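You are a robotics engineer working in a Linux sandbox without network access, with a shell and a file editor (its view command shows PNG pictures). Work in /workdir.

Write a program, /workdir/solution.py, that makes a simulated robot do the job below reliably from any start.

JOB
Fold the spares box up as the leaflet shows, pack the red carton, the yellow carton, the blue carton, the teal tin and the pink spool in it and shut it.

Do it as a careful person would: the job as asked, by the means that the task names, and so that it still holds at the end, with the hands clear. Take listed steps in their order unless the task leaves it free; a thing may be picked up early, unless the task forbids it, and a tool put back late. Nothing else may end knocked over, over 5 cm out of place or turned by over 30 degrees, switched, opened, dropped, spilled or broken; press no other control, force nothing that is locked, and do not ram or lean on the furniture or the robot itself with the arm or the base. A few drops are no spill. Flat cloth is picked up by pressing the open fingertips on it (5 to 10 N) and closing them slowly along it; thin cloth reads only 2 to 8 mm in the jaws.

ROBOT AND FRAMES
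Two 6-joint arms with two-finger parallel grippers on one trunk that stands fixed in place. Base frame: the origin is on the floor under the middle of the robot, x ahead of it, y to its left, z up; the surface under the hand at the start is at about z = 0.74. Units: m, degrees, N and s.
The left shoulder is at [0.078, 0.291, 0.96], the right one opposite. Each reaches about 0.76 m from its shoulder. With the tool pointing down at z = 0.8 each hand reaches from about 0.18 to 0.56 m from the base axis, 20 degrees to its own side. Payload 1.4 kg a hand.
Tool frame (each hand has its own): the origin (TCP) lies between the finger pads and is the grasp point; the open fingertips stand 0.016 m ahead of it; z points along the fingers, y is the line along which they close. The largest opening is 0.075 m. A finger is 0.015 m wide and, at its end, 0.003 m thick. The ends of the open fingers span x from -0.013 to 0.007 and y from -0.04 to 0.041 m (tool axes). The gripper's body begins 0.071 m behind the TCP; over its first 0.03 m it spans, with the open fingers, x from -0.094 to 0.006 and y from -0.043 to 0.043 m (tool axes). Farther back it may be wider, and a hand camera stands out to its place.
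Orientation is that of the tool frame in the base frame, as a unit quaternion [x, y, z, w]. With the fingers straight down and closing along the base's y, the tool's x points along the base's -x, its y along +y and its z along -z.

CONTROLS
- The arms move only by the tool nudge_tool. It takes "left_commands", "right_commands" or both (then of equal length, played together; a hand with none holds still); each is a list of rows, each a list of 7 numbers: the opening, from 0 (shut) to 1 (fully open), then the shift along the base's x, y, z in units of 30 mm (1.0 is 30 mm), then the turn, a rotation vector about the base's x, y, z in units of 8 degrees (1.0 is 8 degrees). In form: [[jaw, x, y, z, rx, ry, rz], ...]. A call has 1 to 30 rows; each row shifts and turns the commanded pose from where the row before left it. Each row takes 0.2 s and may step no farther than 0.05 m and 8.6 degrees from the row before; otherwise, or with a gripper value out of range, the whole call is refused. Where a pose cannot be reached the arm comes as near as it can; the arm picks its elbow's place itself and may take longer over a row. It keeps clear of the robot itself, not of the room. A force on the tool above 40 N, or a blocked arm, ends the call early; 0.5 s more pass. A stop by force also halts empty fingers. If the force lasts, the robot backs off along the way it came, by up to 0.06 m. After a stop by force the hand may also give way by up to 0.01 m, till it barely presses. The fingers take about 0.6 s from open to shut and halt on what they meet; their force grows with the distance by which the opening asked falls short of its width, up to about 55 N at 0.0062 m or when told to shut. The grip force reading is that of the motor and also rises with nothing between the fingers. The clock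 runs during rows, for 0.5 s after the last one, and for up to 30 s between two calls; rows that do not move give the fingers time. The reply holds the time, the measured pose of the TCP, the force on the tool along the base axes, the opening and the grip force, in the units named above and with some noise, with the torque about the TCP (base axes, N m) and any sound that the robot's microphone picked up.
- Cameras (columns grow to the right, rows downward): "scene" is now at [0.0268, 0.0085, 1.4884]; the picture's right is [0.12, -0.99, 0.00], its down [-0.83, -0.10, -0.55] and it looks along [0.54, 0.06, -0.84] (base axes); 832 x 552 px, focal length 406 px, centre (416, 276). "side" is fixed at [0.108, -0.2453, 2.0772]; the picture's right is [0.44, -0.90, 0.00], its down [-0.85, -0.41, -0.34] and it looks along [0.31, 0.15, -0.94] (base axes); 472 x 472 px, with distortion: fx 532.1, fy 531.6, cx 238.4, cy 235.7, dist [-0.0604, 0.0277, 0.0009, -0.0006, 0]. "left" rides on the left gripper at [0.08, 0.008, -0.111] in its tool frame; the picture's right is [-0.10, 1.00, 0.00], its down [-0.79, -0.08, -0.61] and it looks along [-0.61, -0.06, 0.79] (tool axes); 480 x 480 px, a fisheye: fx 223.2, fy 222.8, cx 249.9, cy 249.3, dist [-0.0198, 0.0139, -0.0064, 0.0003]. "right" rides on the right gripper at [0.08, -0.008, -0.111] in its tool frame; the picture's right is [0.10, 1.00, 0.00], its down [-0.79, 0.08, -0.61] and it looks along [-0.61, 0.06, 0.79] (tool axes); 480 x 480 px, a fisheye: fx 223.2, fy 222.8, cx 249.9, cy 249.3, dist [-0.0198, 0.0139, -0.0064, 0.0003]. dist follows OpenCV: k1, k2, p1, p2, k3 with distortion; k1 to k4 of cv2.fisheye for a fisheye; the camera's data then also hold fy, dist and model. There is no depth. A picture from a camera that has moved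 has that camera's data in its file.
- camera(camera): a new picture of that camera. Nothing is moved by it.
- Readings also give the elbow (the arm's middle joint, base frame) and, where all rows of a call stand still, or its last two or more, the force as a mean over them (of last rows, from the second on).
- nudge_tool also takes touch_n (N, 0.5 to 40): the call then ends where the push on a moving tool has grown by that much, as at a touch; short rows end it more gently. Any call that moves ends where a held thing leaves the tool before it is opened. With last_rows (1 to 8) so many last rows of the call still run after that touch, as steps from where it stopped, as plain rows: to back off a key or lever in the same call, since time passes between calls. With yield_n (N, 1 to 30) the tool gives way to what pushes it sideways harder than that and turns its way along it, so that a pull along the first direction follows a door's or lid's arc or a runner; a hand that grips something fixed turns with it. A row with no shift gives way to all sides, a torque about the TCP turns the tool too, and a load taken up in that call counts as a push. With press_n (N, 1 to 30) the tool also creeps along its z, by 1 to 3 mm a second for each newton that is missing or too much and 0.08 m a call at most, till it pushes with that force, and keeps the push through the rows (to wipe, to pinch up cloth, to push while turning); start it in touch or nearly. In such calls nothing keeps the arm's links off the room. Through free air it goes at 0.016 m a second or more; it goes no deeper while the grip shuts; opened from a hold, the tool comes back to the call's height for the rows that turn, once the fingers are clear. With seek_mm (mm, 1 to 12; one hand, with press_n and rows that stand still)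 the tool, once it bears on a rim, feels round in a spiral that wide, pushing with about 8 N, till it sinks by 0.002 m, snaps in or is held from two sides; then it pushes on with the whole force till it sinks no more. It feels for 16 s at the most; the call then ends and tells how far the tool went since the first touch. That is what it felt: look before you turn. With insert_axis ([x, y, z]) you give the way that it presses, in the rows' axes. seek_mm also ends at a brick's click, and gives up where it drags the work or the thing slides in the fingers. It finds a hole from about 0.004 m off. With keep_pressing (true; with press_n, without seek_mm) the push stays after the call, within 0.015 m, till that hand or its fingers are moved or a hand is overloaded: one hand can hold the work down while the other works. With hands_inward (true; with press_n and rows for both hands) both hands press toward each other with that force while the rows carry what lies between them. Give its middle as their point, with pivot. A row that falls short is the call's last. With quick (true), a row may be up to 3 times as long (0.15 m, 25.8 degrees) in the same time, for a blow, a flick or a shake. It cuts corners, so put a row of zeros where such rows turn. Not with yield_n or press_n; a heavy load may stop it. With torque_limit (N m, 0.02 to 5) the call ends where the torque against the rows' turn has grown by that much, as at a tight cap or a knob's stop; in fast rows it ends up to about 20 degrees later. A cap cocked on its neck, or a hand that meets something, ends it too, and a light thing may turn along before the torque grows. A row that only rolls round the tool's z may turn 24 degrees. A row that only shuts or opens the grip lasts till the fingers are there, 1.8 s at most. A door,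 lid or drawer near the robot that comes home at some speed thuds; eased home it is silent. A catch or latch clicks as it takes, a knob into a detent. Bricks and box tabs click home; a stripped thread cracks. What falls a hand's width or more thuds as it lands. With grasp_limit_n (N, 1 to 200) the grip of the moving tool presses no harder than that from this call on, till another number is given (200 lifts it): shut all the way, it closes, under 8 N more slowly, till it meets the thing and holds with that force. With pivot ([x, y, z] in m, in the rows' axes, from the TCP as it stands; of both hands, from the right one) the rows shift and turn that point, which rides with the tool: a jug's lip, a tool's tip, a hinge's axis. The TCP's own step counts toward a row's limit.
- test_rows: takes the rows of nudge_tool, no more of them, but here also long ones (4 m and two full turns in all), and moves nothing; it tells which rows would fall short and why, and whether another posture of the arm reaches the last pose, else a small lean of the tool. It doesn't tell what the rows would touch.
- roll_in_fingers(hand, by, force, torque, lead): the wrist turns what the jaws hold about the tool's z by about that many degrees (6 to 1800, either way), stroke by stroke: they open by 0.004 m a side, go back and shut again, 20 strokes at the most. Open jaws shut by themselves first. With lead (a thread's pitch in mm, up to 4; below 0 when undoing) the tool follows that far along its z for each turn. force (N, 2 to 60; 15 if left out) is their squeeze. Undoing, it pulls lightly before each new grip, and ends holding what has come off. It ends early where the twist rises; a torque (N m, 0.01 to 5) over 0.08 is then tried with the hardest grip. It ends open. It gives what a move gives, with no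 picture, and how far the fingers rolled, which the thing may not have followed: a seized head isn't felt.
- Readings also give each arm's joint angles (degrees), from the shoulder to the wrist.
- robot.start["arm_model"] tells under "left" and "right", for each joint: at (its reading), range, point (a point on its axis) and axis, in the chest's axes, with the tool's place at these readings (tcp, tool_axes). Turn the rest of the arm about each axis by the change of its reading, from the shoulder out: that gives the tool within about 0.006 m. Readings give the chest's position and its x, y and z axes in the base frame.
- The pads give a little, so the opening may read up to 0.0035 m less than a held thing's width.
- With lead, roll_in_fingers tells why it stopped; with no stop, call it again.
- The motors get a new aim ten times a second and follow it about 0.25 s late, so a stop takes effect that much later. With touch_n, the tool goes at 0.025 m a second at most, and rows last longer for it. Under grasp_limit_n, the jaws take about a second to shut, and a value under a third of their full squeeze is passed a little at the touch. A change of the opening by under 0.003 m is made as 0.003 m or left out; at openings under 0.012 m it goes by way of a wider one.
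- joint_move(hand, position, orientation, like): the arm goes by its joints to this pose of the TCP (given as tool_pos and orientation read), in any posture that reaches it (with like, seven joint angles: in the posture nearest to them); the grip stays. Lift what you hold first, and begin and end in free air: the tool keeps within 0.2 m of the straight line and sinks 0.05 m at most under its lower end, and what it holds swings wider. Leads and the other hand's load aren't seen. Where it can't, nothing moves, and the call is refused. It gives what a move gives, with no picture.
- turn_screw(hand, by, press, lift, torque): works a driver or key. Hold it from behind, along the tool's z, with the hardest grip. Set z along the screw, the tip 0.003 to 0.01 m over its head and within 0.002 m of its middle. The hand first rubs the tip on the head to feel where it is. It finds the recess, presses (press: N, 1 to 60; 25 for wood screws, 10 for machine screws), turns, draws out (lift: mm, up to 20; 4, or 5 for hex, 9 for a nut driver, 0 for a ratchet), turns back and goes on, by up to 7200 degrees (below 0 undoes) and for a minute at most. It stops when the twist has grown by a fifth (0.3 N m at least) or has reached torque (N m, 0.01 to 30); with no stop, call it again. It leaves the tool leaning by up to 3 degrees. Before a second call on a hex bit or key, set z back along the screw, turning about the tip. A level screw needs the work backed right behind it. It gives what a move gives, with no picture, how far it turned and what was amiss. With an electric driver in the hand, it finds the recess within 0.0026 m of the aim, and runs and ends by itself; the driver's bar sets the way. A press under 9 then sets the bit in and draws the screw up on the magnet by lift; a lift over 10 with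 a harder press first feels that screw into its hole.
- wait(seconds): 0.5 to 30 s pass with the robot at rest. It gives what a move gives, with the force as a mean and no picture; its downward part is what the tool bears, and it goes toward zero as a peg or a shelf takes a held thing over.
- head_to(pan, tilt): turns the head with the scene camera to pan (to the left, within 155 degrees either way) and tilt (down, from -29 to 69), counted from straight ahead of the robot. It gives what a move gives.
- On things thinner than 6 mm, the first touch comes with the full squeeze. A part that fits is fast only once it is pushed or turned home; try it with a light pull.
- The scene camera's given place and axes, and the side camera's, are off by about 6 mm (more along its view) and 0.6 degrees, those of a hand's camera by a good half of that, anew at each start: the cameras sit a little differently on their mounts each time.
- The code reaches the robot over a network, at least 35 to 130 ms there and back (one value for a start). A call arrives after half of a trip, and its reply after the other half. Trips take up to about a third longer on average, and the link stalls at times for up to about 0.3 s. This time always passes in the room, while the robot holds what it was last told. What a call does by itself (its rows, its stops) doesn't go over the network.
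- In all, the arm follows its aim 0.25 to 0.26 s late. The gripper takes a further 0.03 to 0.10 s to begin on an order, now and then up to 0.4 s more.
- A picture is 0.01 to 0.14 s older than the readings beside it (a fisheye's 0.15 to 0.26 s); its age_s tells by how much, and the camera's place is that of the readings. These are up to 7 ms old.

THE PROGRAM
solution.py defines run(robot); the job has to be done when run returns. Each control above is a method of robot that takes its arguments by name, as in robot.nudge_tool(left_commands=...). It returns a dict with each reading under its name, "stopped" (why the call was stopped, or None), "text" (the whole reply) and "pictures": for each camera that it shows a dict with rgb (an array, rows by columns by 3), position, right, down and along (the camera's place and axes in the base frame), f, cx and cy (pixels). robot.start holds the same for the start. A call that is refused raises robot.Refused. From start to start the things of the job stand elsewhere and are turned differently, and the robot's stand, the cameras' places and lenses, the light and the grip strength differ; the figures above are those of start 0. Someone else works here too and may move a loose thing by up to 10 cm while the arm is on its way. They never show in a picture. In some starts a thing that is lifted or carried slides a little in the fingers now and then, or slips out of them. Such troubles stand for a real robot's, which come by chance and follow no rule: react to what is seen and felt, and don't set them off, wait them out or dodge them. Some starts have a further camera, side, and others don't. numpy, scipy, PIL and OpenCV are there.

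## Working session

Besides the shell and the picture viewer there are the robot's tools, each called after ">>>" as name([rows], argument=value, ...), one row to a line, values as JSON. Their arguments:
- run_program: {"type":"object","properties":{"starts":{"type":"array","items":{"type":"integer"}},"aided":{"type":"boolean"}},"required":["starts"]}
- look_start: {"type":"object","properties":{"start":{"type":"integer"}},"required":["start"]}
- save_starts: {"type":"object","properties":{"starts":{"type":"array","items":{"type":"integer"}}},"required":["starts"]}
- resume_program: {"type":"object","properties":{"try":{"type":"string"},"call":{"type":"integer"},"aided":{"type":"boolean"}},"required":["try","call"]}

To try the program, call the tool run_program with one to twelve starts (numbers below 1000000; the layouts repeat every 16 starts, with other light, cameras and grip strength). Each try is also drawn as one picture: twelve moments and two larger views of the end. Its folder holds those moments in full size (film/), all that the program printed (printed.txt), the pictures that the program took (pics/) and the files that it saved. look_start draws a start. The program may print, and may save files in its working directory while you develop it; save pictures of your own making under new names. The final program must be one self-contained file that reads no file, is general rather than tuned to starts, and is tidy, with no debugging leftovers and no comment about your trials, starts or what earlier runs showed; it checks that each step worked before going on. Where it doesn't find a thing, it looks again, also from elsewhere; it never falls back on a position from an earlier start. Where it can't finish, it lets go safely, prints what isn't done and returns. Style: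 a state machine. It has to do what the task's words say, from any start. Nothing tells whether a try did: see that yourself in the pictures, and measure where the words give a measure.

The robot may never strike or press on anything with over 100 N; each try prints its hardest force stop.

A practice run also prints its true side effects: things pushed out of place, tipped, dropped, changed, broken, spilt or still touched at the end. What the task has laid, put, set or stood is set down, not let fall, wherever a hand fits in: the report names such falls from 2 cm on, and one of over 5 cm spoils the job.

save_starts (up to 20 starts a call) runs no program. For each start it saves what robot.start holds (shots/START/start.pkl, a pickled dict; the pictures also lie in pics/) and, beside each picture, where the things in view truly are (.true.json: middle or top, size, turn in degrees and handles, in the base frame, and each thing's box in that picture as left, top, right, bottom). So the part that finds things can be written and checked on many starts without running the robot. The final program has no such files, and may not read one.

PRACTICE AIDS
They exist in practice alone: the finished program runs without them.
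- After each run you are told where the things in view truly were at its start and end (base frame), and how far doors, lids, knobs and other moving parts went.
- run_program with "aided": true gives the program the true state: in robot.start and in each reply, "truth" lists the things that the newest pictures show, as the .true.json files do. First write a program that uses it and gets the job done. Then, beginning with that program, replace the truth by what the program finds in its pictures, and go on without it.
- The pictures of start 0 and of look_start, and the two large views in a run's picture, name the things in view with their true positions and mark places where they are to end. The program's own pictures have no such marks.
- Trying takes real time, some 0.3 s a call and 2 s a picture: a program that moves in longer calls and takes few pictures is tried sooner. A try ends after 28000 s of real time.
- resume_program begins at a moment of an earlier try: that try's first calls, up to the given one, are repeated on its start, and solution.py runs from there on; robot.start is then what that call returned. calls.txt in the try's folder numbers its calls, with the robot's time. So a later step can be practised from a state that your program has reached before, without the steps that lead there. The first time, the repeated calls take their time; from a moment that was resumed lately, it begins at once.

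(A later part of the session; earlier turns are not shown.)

```bash
cd /workdir && wc -l src/*.py exp/*.py dev/*.py && cat mk.py lg lq
```

```text
    98 src/a_geometry.py
    77 src/b_model.py
    45 src/c_picture.py
   215 src/d_fit.py
   183 src/e_arm.py
   114 src/f_rig.py
    57 src/g_job.py
    27 exp/e1.py
    75 exp/e10.py
     5 exp/e11.py
    25 exp/e2.py
    34 exp/e3.py
    26 exp/e4.py
    31 exp/e5.py
    10 exp/e6.py
     5 exp/e7.py
    62 exp/e8.py
    14 exp/e9.py
    59 exp/lib.py
   250 exp/lib2.py
    36 dev/cam.py
    60 dev/harness.py
    32 dev/kin.py
    23 dev/lib0.py
    61 dev/lib1.py
    33 dev/lib2.py
    24 dev/mont.py
    30 dev/off.py
    16 dev/t1.py
    31 dev/t10.py
    10 dev/t11.py
    14 dev/t12.py
    16 dev/t13.py
    33 dev/t14.py
    13 dev/t15.py
    11 dev/t16.py
     3 dev/t17.py
    33 dev/t18.py
    15 dev/t2.py
    23 dev/t3.py
    15 dev/t4.py
    20 dev/t5.py
    14 dev/t6.py
    45 dev/t7.py
    40 dev/t8.py
    10 dev/t9.py
    20 dev/vis.py
  2093 total
#!/usr/bin/env python3
# mk.py EXPERIMENT.py [RUNPREFIX CALL]  -> solution.py = src + harness + experiment (defines main(j))
import sys,glob,base64,zlib
s=''.join(open(f).read() for f in sorted(glob.glob('/workdir/src/*.py')))+open('/workdir/dev/harness.py').read()+open('/workdir/exp/lib.py').read()+open('/workdir/exp/lib2.py').read()+open(sys.argv[1]).read()
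r=None
if len(sys.argv)>2: r=base64.b64encode(zlib.compress(open(glob.glob(f'/workdir/runs/{sys.argv[2]}*/ck_{sys.argv[3]}.pkl')[0],'rb').read())).decode()
open('/workdir/solution.py','w').write(s+f'\nRESUME={r!r}\n'); compile(s,'s','exec')
#!/bin/bash
n=$(ls /workdir/runs | tail -1 | cut -c1-3); for d in /workdir/runs/${1:-$n}*; do echo "== $(basename $d)"; cat $d/log.txt; done
#!/bin/bash
/workdir/lg $1 | sed -E 's/ (BE.|S.|FE.|FW|IW|WT)=[0-9]+//g'
```

```bash
cd /workdir && cat src/a_geometry.py src/b_model.py src/c_picture.py
```

```text
"""Folds the spares box, packs the five spares in it and shuts it.

Lengths are in millimetres and angles in degrees, except where the robot is addressed.
Box frame: origin on the table under the middle of the box's floor, u (x) toward the far side,
v (y) toward the front wall, z up.
"""
import re

import cv2
import numpy as np
from scipy import ndimage
from scipy.optimize import least_squares
from scipy.spatial.transform import Rotation

X, Y, Z = np.eye(3)
TABLE_Z = 740.0


# ---------------------------------------------------------------- geometry

def vec(*values):
    return np.array(values, float)


def unit(v):
    v = np.asarray(v, float)
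    return v / (np.linalg.norm(v, axis=-1, keepdims=True) + 1e-12)


def sin(degrees):
    return np.sin(np.radians(degrees))


def cos(degrees):
    return np.cos(np.radians(degrees))


def wrap(degrees, period=360.0):
    return (degrees + period / 2) % period - period / 2


def acos(value):
    return np.degrees(np.arccos(np.clip(value, -1, 1)))


def atan(rise, run):
    return np.degrees(np.arctan2(rise, run))


def bearing(v):
    return atan(v[..., 1], v[..., 0])


def turn(rotvec):
    """Rotation matrix of a rotation vector in degrees."""
    return cv2.Rodrigues(np.radians(np.asarray(rotvec, float)))[0]


def rotvec(matrix):
    return Rotation.from_matrix(matrix[:3, :3]).as_rotvec(degrees=True)


def spin(axis, degrees):
    """Rotation matrices about one axis, for any number of angles."""
    cross, degrees = np.cross(np.eye(3), axis), np.asarray(degrees, float)[..., None, None]
    return np.eye(3) + sin(degrees) * cross + (1 - cos(degrees)) * (cross @ cross)


def pose(rotation=np.eye(3), position=(0, 0, 0)):
    result = np.zeros(np.broadcast_shapes(np.shape(rotation)[:-2], np.shape(position)[:-1]) + (4, 4))
    result[..., :3, :3], result[..., :3, 3], result[..., 3, 3] = rotation, position, 1
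    return result


def inverse(frame):
    return pose(frame[:3, :3].T, -frame[:3, :3].T @ frame[:3, 3])


def apply(frame, points):
    """Moves points by a frame, or a list of points by each of many frames."""
    shift = frame[:3, 3] if frame.ndim == 2 else frame[..., None, :3, 3]
    return np.asarray(points, float) @ np.swapaxes(frame[..., :3, :3], -1, -2) + shift


def about(point, rotation, shift=(0, 0, 0)):
    """The motion that turns about a point by a rotation vector and then shifts."""
    matrix = turn(rotation)
    return pose(matrix, np.asarray(point) - matrix @ point + shift)


def within(polygon, points, margin=0.0):
    """Which plane points lie in a convex polygon, or less than margin outside it."""
    sides = np.roll(polygon, -1, axis=0) - polygon
    normals = unit(sides[:, ::-1] * [1, -1])
    normals *= np.sign(((polygon - polygon.mean(0)) * normals).sum(1))[:, None]
    return (points @ normals.T - (polygon * normals).sum(1)).max(-1) < margin


# ---------------------------------------------------------------- the blank

CARD = 3.0


class Panel:
    """A rigid piece of the blank, given as it lies flat; it reaches out from its crease."""

    def __init__(self, parent, hinge, outward, corners, kinds):
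        self.parent = parent
        self.hinge = vec(*hinge, CARD / 2)
        self.outward = vec(*outward, 0)
        self.axis = np.cross(self.outward, Z)
        self.corners = np.array(corners, float)
        self.kinds = kinds  # a letter for each side: c crease, e cut edge, s slit while flat, - none


def strip(parent, v0, v1, half0, half1, kinds):
    corners = [(-half0, v0), (half0, v0), (half1, v1), (-half1, v1)]
    return Panel(parent, (0, v0), (0, np.sign(v1 - v0)), corners, kinds)


def cut_blank():
    panels = {
        "floor": strip(None, -91.5, 91.5, 101.5, 101.5, "----"),
        "front": strip("floor", 91.5, 140.5, 103, 103, "cs-s"),
        "top": strip("front", 140.5, 147.5, 99, 99, "c---"),
        "inner": strip("top", 147.5, 194, 98, 98, "ceee"),
        "back": strip("floor", -91.5, -141, 103, 103, "cs-s"),
        "lid": strip("back", -141, -313, 97, 97, "c---"),
        "flap": strip("lid", -313, -352.5, 93, 82, "ceee"),
    }
    for name, s in (("near", -1), ("far", 1)):
        def mirrored(*corners):
            return [(s * u, v) for u, v in corners]
        panels[name + " side"] = Panel(
            "floor", (s * 101.5, 0), (s, 0), mirrored((101.5, -88.5), (101.5, 88.5), (151, 88.5), (151, -88.5)), "c-e-")
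        panels[name + " front ear"] = Panel(
            name + " side", (0, 88.5), (0, 1),
            mirrored((104.5, 88.5), (149.5, 88.5), (149.5, 128), (140, 148), (104.5, 148)), "ceees")
        panels[name + " back ear"] = Panel(
            name + " side", (0, -88.5), (0, -1),
            mirrored((104.5, -88.5), (149.5, -88.5), (149.5, -125), (140, -143), (104.5, -143)), "ceees")
        panels[name + " wing"] = Panel(
            "lid", (s * 97, 0), (s, 0), mirrored((97, -303), (97, -146), (122, -161), (139, -190), (139, -288)), "c-eee")
    return panels


PANELS = cut_blank()
NAMES = list(PANELS)


def panel_frames(angles):
    """For each panel the motion from where it lies flat to where the crease angles put it."""
    frames = {}
    for name, panel in PANELS.items():
        if panel.parent is None:
            frames[name] = np.eye(4)
        elif angles.get(name, 0):
            frames[name] = frames[panel.parent] @ about(panel.hinge, panel.axis * angles[name])
        else:
            frames[name] = frames[panel.parent]
    return frames


def hidden(frames, eye, points):
    """Which points some panel hides from the eye."""
    result = np.zeros(len(points), bool)
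    for name, panel in PANELS.items():
        back = inverse(frames[name])
        start, ends = apply(back, eye) - Z * CARD / 2, apply(back, points) - Z * CARD / 2
        beyond = ends[:, 2] * np.sign(start[2]) < -CARD
        share = start[2] / np.where(beyond, start[2] - ends[:, 2], 1)
        result |= beyond & within(panel.corners, (start + share[:, None] * (ends - start))[:, :2], 2.0)
    return result


# ---------------------------------------------------------------- pictures

class Picture:
    """A camera's picture with its lens and its pose as the robot reads it."""

    def __init__(self, data):
        self.rgb = np.ascontiguousarray(data["rgb"])
        axes = np.array([data["right"], data["down"], data["along"]], float).T
        self.pose = pose(Rotation.from_matrix(axes).as_matrix(), 1000 * np.asarray(data["position"], float))
        self.focal = vec(data["f"], data.get("fy", data["f"]))
        self.centre = vec(data["cx"], data["cy"]) - 0.5
        self.fisheye = data.get("model") == "fisheye"
        self.dist = np.asarray(data.get("dist", np.zeros(5)), float)
        red, green, blue = np.moveaxis(np.log(self.rgb.astype(np.float32) + 4), 2, 0)
        # brightness, yellowness and redness; light and shade add to the first alone
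        self.tones = np.dstack([(red + green + blue) / 3, (red + green) / 2 - blue, red - green])

    def pixels(self, points):
        """Where points given in the camera's own frame show."""
        x, y, z = np.moveaxis(points, -1, 0)
        k = self.dist
        if self.fisheye:
            radius = np.hypot(x, y) + 1e-9
            angle = np.arctan2(radius, z)
            gain = angle * np.polyval([k[3], k[2], k[1], k[0], 1], np.minimum(angle, 1.5) ** 2) / radius
            u, v = x * gain, y * gain
        else:
            a, b = x / np.maximum(z, 1), y / np.maximum(z, 1)
            r2 = a * a + b * b
            gain = np.polyval([k[4], k[1], k[0], 1], r2)
            u = a * gain + 2 * k[2] * a * b + k[3] * (r2 + 2 * a * a)
            v = b * gain + 2 * k[3] * a * b + k[2] * (r2 + 2 * b * b)
        return np.stack([u, v], -1) * self.focal + self.centre

    def shows(self, pixels):
        height, width = self.rgb.shape[:2]
        inside = ((pixels > 3) & (pixels < [width - 4, height - 4])).all(-1)
        return inside & (np.linalg.norm(pixels - self.centre, axis=-1) < 236) if self.fisheye else inside

    def sample(self, pixels, image=None):
        grid = pixels.astype(np.float32).reshape(pixels.shape[0], -1, 2)
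        values = cv2.remap(self.tones if image is None else image, grid, None, cv2.INTER_LINEAR)
        return values.reshape(pixels.shape[:-1] + values.shape[2:])
```

```bash
cd /workdir && cat src/e_arm.py src/f_rig.py
```

```text
# ---------------------------------------------------------------- an arm

OPEN = 75.0
TIP = vec(0, 0, 15.5)
STIFFNESS = vec(80, 80, 80, 10, 10, 10) * 1000 * np.pi / 180  # N mm per degree
WRIST, CUFF, FOREARM_KINK = vec(-44.4, 0, -166.3), 74.0, 13.77
LIMITS = np.array([(-148, -88, 24, -88, -88, -118), (148, 118, 175, 88, 88, 118)], float)
NOD_STOP = 84.0
# balls that fill the hand, the fingers' ends last: centre in the tool frame, radius, and the jaw they ride on
HAND_BALLS = np.array(
    [(-40, 0, -168, 37, 0), (-44, 0, -133, 33, 0), (-65, 0, -92, 28, 0), (-20, 0, -92, 28, 0), (35, 0, -111, 12, 0), (84, 0, -115, 21, 0)]
    + [(x, s * y, z, radius, s * rides) for x, y, z, radius, rides in (
        (-6, 38, -64, 14, 0), (-44, 38, -64, 14, 0), (-82, 38, -64, 14, 0), (-8, 13, -56, 15, 1), (-45, 13, -54, 15, 1),
        (-80, 6, -56, 12, 1), (-4, 8, -33, 10, 1), (-38, 7, -33, 10, 1), (-1, 3, -11, 6, 1), (-22, 3, -11, 6, 1), (-1, 1, 10, 4, 1))
       for s in (-1, 1)], float)
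RADII = np.r_[50, 32, 32, 34, 52, 40, HAND_BALLS[:, 3]]


def room(joints):
    """By how many degrees postures stay clear of the joints' limits."""
    return np.minimum(joints - LIMITS[0], LIMITS[1] - joints).min(-1)


class Goal:
    """Puts a point of the tool (anchor) at a place, with the tool's axes, its opening and the force it exerts."""

    def __init__(self, place, axes, opening=0.0, anchor=TIP, force=(0, 0, 0)):
        self.place, self.axes, self.opening = np.array(place, float), axes, float(opening)
        self.anchor, self.force = np.array(anchor, float), np.array(force, float)

    @property
    def tool(self):
        return pose(self.axes, self.place - self.axes @ self.anchor)

    def but(self, shift=(0, 0, 0), **changes):
        return Goal(**{**vars(self), "place": self.place + shift, **changes})

    def moved(self, frame):
        rotation = frame[:3, :3]
        return self.but(place=apply(frame, self.place), axes=rotation @ self.axes, force=rotation @ self.force)

    def toward(self, other, share):
        def mix(a, b):
            return a + (b - a) * share
        axes = turn(rotvec(other.axes @ self.axes.T) * share) @ self.axes
        return Goal(mix(self.place, other.place), axes, mix(self.opening, other.opening),
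                    mix(self.anchor, other.anchor), mix(self.force, other.force))


class Arm:
    """One arm's kinematics, and the errors that lie between its readings and its true pose."""
    # joint offsets, turn and shift of the camera on its mount, turn and shift of the whole arm
    ERROR_SPREAD = vec(2, 2, 2, 3, 3, 3, 0.4, 0.4, 0.4, 3, 3, 4, 1, 1, 1, 15, 15, 12)
    WORK_CENTRE = vec(420, -100, TABLE_Z)

    def __init__(self, name, start):
        model = start["arm_model"][name]
        foot, shoulder, _, elbow, cuff, _, _ = 1000 * (np.array(model["point"]) + start["chest position"])
        self.name = name
        self.base = vec(*foot[:2], shoulder[2])
        self.offset, self.upper, self.fore = np.linalg.norm(np.diff([self.base, shoulder, elbow, cuff], axis=0), axis=1)
        self.errors = np.zeros(18)
        self.read(start)
        self.nominal_mount = inverse(self.chain(self.joints)[0]) @ Picture(start["pictures"][name]).pose
        self.aim_here(self.width)

    def chain(self, joints):
        """The tool's pose and each joint's point and axis, for any number of postures."""
        swing, lift, bend, nod, tilt, roll = np.moveaxis(joints, -1, 0)
        plane = spin(Z, swing)
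        upper, fore, cuff = (plane @ spin(Y, angle) for angle in (lift, lift + bend - FOREARM_KINK, lift + bend + nod))
        axes = cuff @ spin(X, tilt) @ spin(Z, roll)
        links = [0 * plane[..., 0], self.offset * plane[..., 0], self.upper * upper[..., 2], self.fore * fore[..., 2],
                 CUFF * cuff[..., 2], -WRIST[2] * axes[..., 2]]
        points = self.base + np.cumsum(np.stack(links, -2), -2)
        hinges = np.stack([plane[..., 2], plane[..., 1], plane[..., 1], plane[..., 1], cuff[..., 0], axes[..., 2]], -2)
        return pose(axes, points[..., 4, :] - axes @ WRIST), points, hinges

    def solve(self, tool):
        """Joint angles for any number of tool poses; out of reach, the elbow passes its limit."""
        axes = tool[..., :3, :3]
        wrist = tool[..., :3, 3] + axes @ WRIST - self.base
        swing = bearing(wrist)
        m = spin(Z, -swing) @ axes
        slope = atan(m[..., 0, 2], m[..., 2, 2]) % 360
        out, up = np.hypot(wrist[..., 0], wrist[..., 1]) - self.offset - CUFF * sin(slope), wrist[..., 2] - CUFF * cos(slope)
        span = np.hypot(out, up)
        lift = atan(out, up) - acos((self.upper ** 2 + span ** 2 - self.fore ** 2) / (2 * self.upper * span))
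        bend = acos((span ** 2 - self.upper ** 2 - self.fore ** 2) / (2 * self.upper * self.fore)) + FOREARM_KINK
        bend = bend - np.maximum(span - self.upper - self.fore, 0)
        return np.stack([swing, lift, bend, slope - lift - bend, acos(m[..., 1, 2]) - 90, atan(m[..., 1, 0], m[..., 1, 1])], -1)

    def read(self, reply):
        def value(key):
            return np.array(reply[f"{self.name}_{key}"], float)
        self.joints = self.solve(pose(Rotation.from_quat(value("orientation")).as_matrix(), 1000 * value("tool_pos")))
        self.width, self.grip, self.force = 1000 * float(value("grip_width")), float(value("grip_force")), value("ft_force")

    def aim_here(self, opening):
        """Takes the measured pose as the commanded one."""
        self.aim = self.joints.copy()
        self.goal = Goal(self.at(), self.tool[:3, :3], min(opening, OPEN))

    def skew(self, errors):
        return about(self.WORK_CENTRE, errors[12:15], errors[15:])

    def true_tool(self, joints, errors):
        return self.skew(errors) @ self.chain(joints + errors[:6])[0]

    def mount(self, errors):
        return self.nominal_mount @ pose(turn(errors[6:9]), errors[9:12])

    @property
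    def tool(self):
        return self.true_tool(self.joints, self.errors)

    @property
    def camera(self):
        return self.tool @ self.mount(self.errors)

    def at(self, anchor=TIP):
        return apply(self.tool, anchor)

    def joints_for(self, tool):
        return self.solve(inverse(self.skew(self.errors)) @ tool) - self.errors[:6]

    def postures(self, goals):
        """The joints at some goals, and their aims: beyond by as much as the goals' forces make them give."""
        joints = self.joints_for(np.array([goal.tool for goal in goals]))
        tools, points, hinges = self.chain(joints)
        levers = apply(tools, [[goal.anchor] for goal in goals]) - points
        return joints, joints + (np.cross(hinges, levers) * [[goal.force] for goal in goals]).sum(-1) / STIFFNESS

    def posture(self, goal):
        return self.postures([goal])[1][0]

    def balls(self, joints, openings, errors):
        """Centres of the balls that stand for the arm's bulk, for a list of postures."""
        tools, points, hinges = self.chain(joints + errors[:6])
        elbow, cuff, wrist = points[:, 2], points[:, 3], points[:, 4]
        limb = [cuff + (elbow - cuff) * share for share in (1, 0.7, 0.45, 0.22, 0)] + [wrist - 65 * hinges[:, 4]]
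        hand = HAND_BALLS[:, :3] + np.reshape(openings, (-1, 1, 1)) / 2 * HAND_BALLS[:, 4:] * Y
        return apply(self.skew(errors), np.concatenate([np.stack(limb, 1), apply(tools, hand)], 1))

    def calibrate(self, views, finger_marks):
        """Fits the errors to camera poses seen at some postures and to where the own fingers show."""
        picture, points, pixels, across = finger_marks

        def misfit(errors):
            mount = self.mount(errors)
            parts = [errors / self.ERROR_SPREAD,
                     ((picture.pixels(apply(inverse(mount), points)) - pixels) * across).sum(1) / 0.6]
            for joints, camera in views:
                told, seen = self.true_tool(joints, errors), camera @ inverse(mount)
                below = vec(*seen[:2, 3], TABLE_Z)
                motion = told @ inverse(seen)
                parts += [(apply(motion, below) - below) / 0.7, rotvec(motion) / 0.3]
            return np.concatenate(parts)
        result = least_squares(misfit, self.errors, loss="soft_l1", f_scale=2.0, x_scale=self.ERROR_SPREAD)
        self.errors = result.x
        return np.sqrt(np.mean(result.fun[18:] ** 2))


def find_fingers(pictures, mount):
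    """Points on the open fingers' outline, where a hand's pictures show them, and the outline's normals there."""
    picture = pictures[0]
    red = cv2.GaussianBlur(np.median([p.rgb[..., 0] for p in pictures], axis=0).astype(np.float32), (0, 0), 0.7)
    outline = [(5.7, np.interp(z, (-42.5, -12.6, 13.5), (57.5, 44.3, 40.2)), z) for z in (-36, -28, -20, -6, 0, 5, 10)]
    points = np.array([vec(x, s * y, z) for s in (-1, 1) for x, y, z in outline + [(5.2, 39, 15.5)] * 4])
    outward = np.array([n for s in (-1, 1) for n in [s * Y] * len(outline) + [Z] * 4])

    def show(places):
        return picture.pixels(apply(inverse(mount), places))
    across = unit(show(points + outward) - show(points))
    shifts = np.mgrid[-9:9.1:0.75, -8:8.1:0.5, -9:9.1:0.75].reshape(3, -1).T
    shown = show(points + shifts[:, None])
    contrast = picture.sample(shown + 1.5 * across, red) - picture.sample(shown - 1.5 * across, red)
    pixels = shown[contrast.sum(1).argmax()]
    offsets = np.arange(-3, 3.1, 0.25)
    rise = np.maximum(np.gradient(picture.sample(pixels[:, None] + across[:, None] * offsets[:, None], red), axis=1), 1e-3) ** 3
    return picture, points, pixels + across * (rise @ offsets / rise.sum(1))[:, None], across


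# ---------------------------------------------------------------- the robot

HANDS = ("left", "right")
DECK_EDGE, DECK_TOP = 168.0, 855.0


class Trouble(Exception):
    """A step went wrong."""


def stance(yaw=0.0, pitch=0.0, roll=0.0):
    """Tool axes: straight down with the camera behind, turned by roll, tips swung ahead by pitch, all turned by yaw."""
    return turn(Z * yaw) @ turn(-Y * pitch) @ turn(Z * roll) @ np.diag([-1.0, 1.0, -1.0])


def hand_points(opening):
    """Corners of the hand in the tool frame."""
    w = opening / 2
    half = [(6, w + 3, 15), (-7, w + 3, 15), (6, w + 7, -13), (-33, w + 7, -13), (6, w + 26, -55), (-60, w + 26, -55),
            (-94, w + 10, -48), (8, max(43, w + 26), -75), (-94, 43, -75), (-92, 20, -102), (98, 24, -116), (82, 24, -98),
            (70, 24, -133), (30, 8, -111), (-15, 30, -130), (-15, 30, -190), (-75, 30, -190)]
    return np.array([(x, s * y, z) for x, y, z in half for s in (-1, 1)], float)


def deck_gap(goal):
    points = apply(goal.tool, hand_points(goal.opening))
    return np.maximum(points[:, 0] - DECK_EDGE, points[:, 2] - DECK_TOP).min()


class Rig:
    """Moves the hands to true poses and takes pictures."""

    def __init__(self, robot):
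        self.robot = robot
        self.arms = {hand: Arm(hand, robot.start) for hand in HANDS}
        self.head = 1000 * np.asarray(robot.start["pictures"]["scene"]["position"])
        self.heard = ""

    def call(self, control, **arguments):
        reply = getattr(self.robot, control)(**arguments)
        if "left_tool_pos" in reply:
            for arm in self.arms.values():
                arm.read(reply)
        return reply

    def picture(self, camera):
        return Picture(self.call("camera", camera=camera)["pictures"][camera])

    def face(self, place):
        """Turns the head toward a place."""
        sight = np.asarray(place) - self.head
        tilt = atan(-sight[2], np.hypot(*sight[:2]))
        self.call("head_to", pan=float(bearing(sight)), tilt=float(min(tilt, 68)))

    def move(self, paths, speed=120.0, rest=0, free=False, **options):
        """Takes each hand through its goals, at a speed in mm/s: in straight lines or, if free, by its joints."""
        paths = {hand: path if isinstance(path, list) else [path] for hand, path in paths.items()}
        tracks = {hand: [(self.arms[hand].aim, self.arms[hand].goal)] for hand in paths}
        for leg in range(max(map(len, paths.values()))):
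            legs, count = {}, 1
            for hand, path in paths.items():
                (aim, start), end = tracks[hand][-1], path[min(leg, len(path) - 1)]
                end_aim = self.arms[hand].posture(end)
                if room(end_aim) < -3:
                    raise Trouble(f"the {hand} hand can't reach its place")
                way = np.linalg.norm(apply(self.arms[hand].chain(end_aim)[0] - self.arms[hand].chain(aim)[0], TIP))
                way = max(way, abs(end.opening - start.opening) / 2, (np.abs(end_aim - aim) * (6, 6, 6, 3.5, 3.5, 3.5)).max(),
                          4.5 * np.linalg.norm(rotvec(end.axes @ start.axes.T)))
                legs[hand], count = (aim, start, end_aim, end), max(count, int(np.ceil(way / (0.2 * speed))))
            for hand, (aim, start, end_aim, end) in legs.items():
                for share in np.arange(1, count + 1) / count:
                    goal = start.toward(end, share)
                    joints = aim + (end_aim - aim) * share
                    tracks[hand].append((joints if free else self.arms[hand].posture(goal), goal))
        return self.play({hand: track + track[-1:] * rest for hand, track in tracks.items()}, options)

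    def rows(self, hand, track):
        arm = self.arms[hand]
        poses = [arm.chain(np.clip(joints, *LIMITS))[0] for joints, _ in track]
        return np.array([[np.clip(goal.opening / OPEN, 0, 1), *(b[:3, 3] - a[:3, 3]) / 30, *rotvec(b @ inverse(a)) / 8]
                         for a, b, (_, goal) in zip(poses, poses[1:], track[1:])])

    def play(self, tracks, options):
        """Sends tracks of joint aims as rows; tells whether they ran to their end."""
        rows = {hand: self.rows(hand, track) for hand, track in tracks.items()}
        steps = np.vstack(list(rows.values()))
        if np.linalg.norm(steps[:, 1:4], axis=1).max() > 1.6 or np.linalg.norm(steps[:, 4:], axis=1).max() > 1.06:
            return self.play({hand: track[:1] + [step for a, b in zip(track, track[1:]) for step in (((a[0] + b[0]) / 2, b[1]), b)]
                              for hand, track in tracks.items()}, options)
        total = len(steps) // len(rows)
        for first in range(0, total, 30):
            reply = self.call("nudge_tool", **{f"{hand}_commands": rows[hand][first:first + 30].tolist() for hand in rows}, **options)
            self.heard += reply["text"]
            for hand, track in tracks.items():
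                arm = self.arms[hand]
                joints, arm.goal = track[min(first + 30, total)]
                arm.aim = np.clip(joints, *LIMITS)
                if reply["stopped"] or f"{hand} hand out of reach" in reply["text"]:
                    arm.aim_here(arm.width if reply["stopped"] and arm.grip < 3 else arm.goal.opening)
            for hand in set(HANDS) - set(tracks) if reply["stopped"] else ():
                idle = self.arms[hand]
                self.play({hand: [(idle.joints, None), (idle.aim, idle.goal)]}, {})
            if "out of reach" in reply["text"]:
                raise Trouble("a hand fell short of its way")
            if reply["stopped"]:
                if "left the tool" in reply["stopped"] and not getattr(self, "carrying", False):
                    row = min(total, first + int(re.search(r"row (\d+)|$", reply["stopped"])[1] or 30))
                    return self.play({hand: [(self.arms[hand].aim, None)] + track[row:] for hand, track in tracks.items()}, options)
                if "touch_n" in options:
                    return False
                raise Trouble(reply["stopped"])
        return True
```

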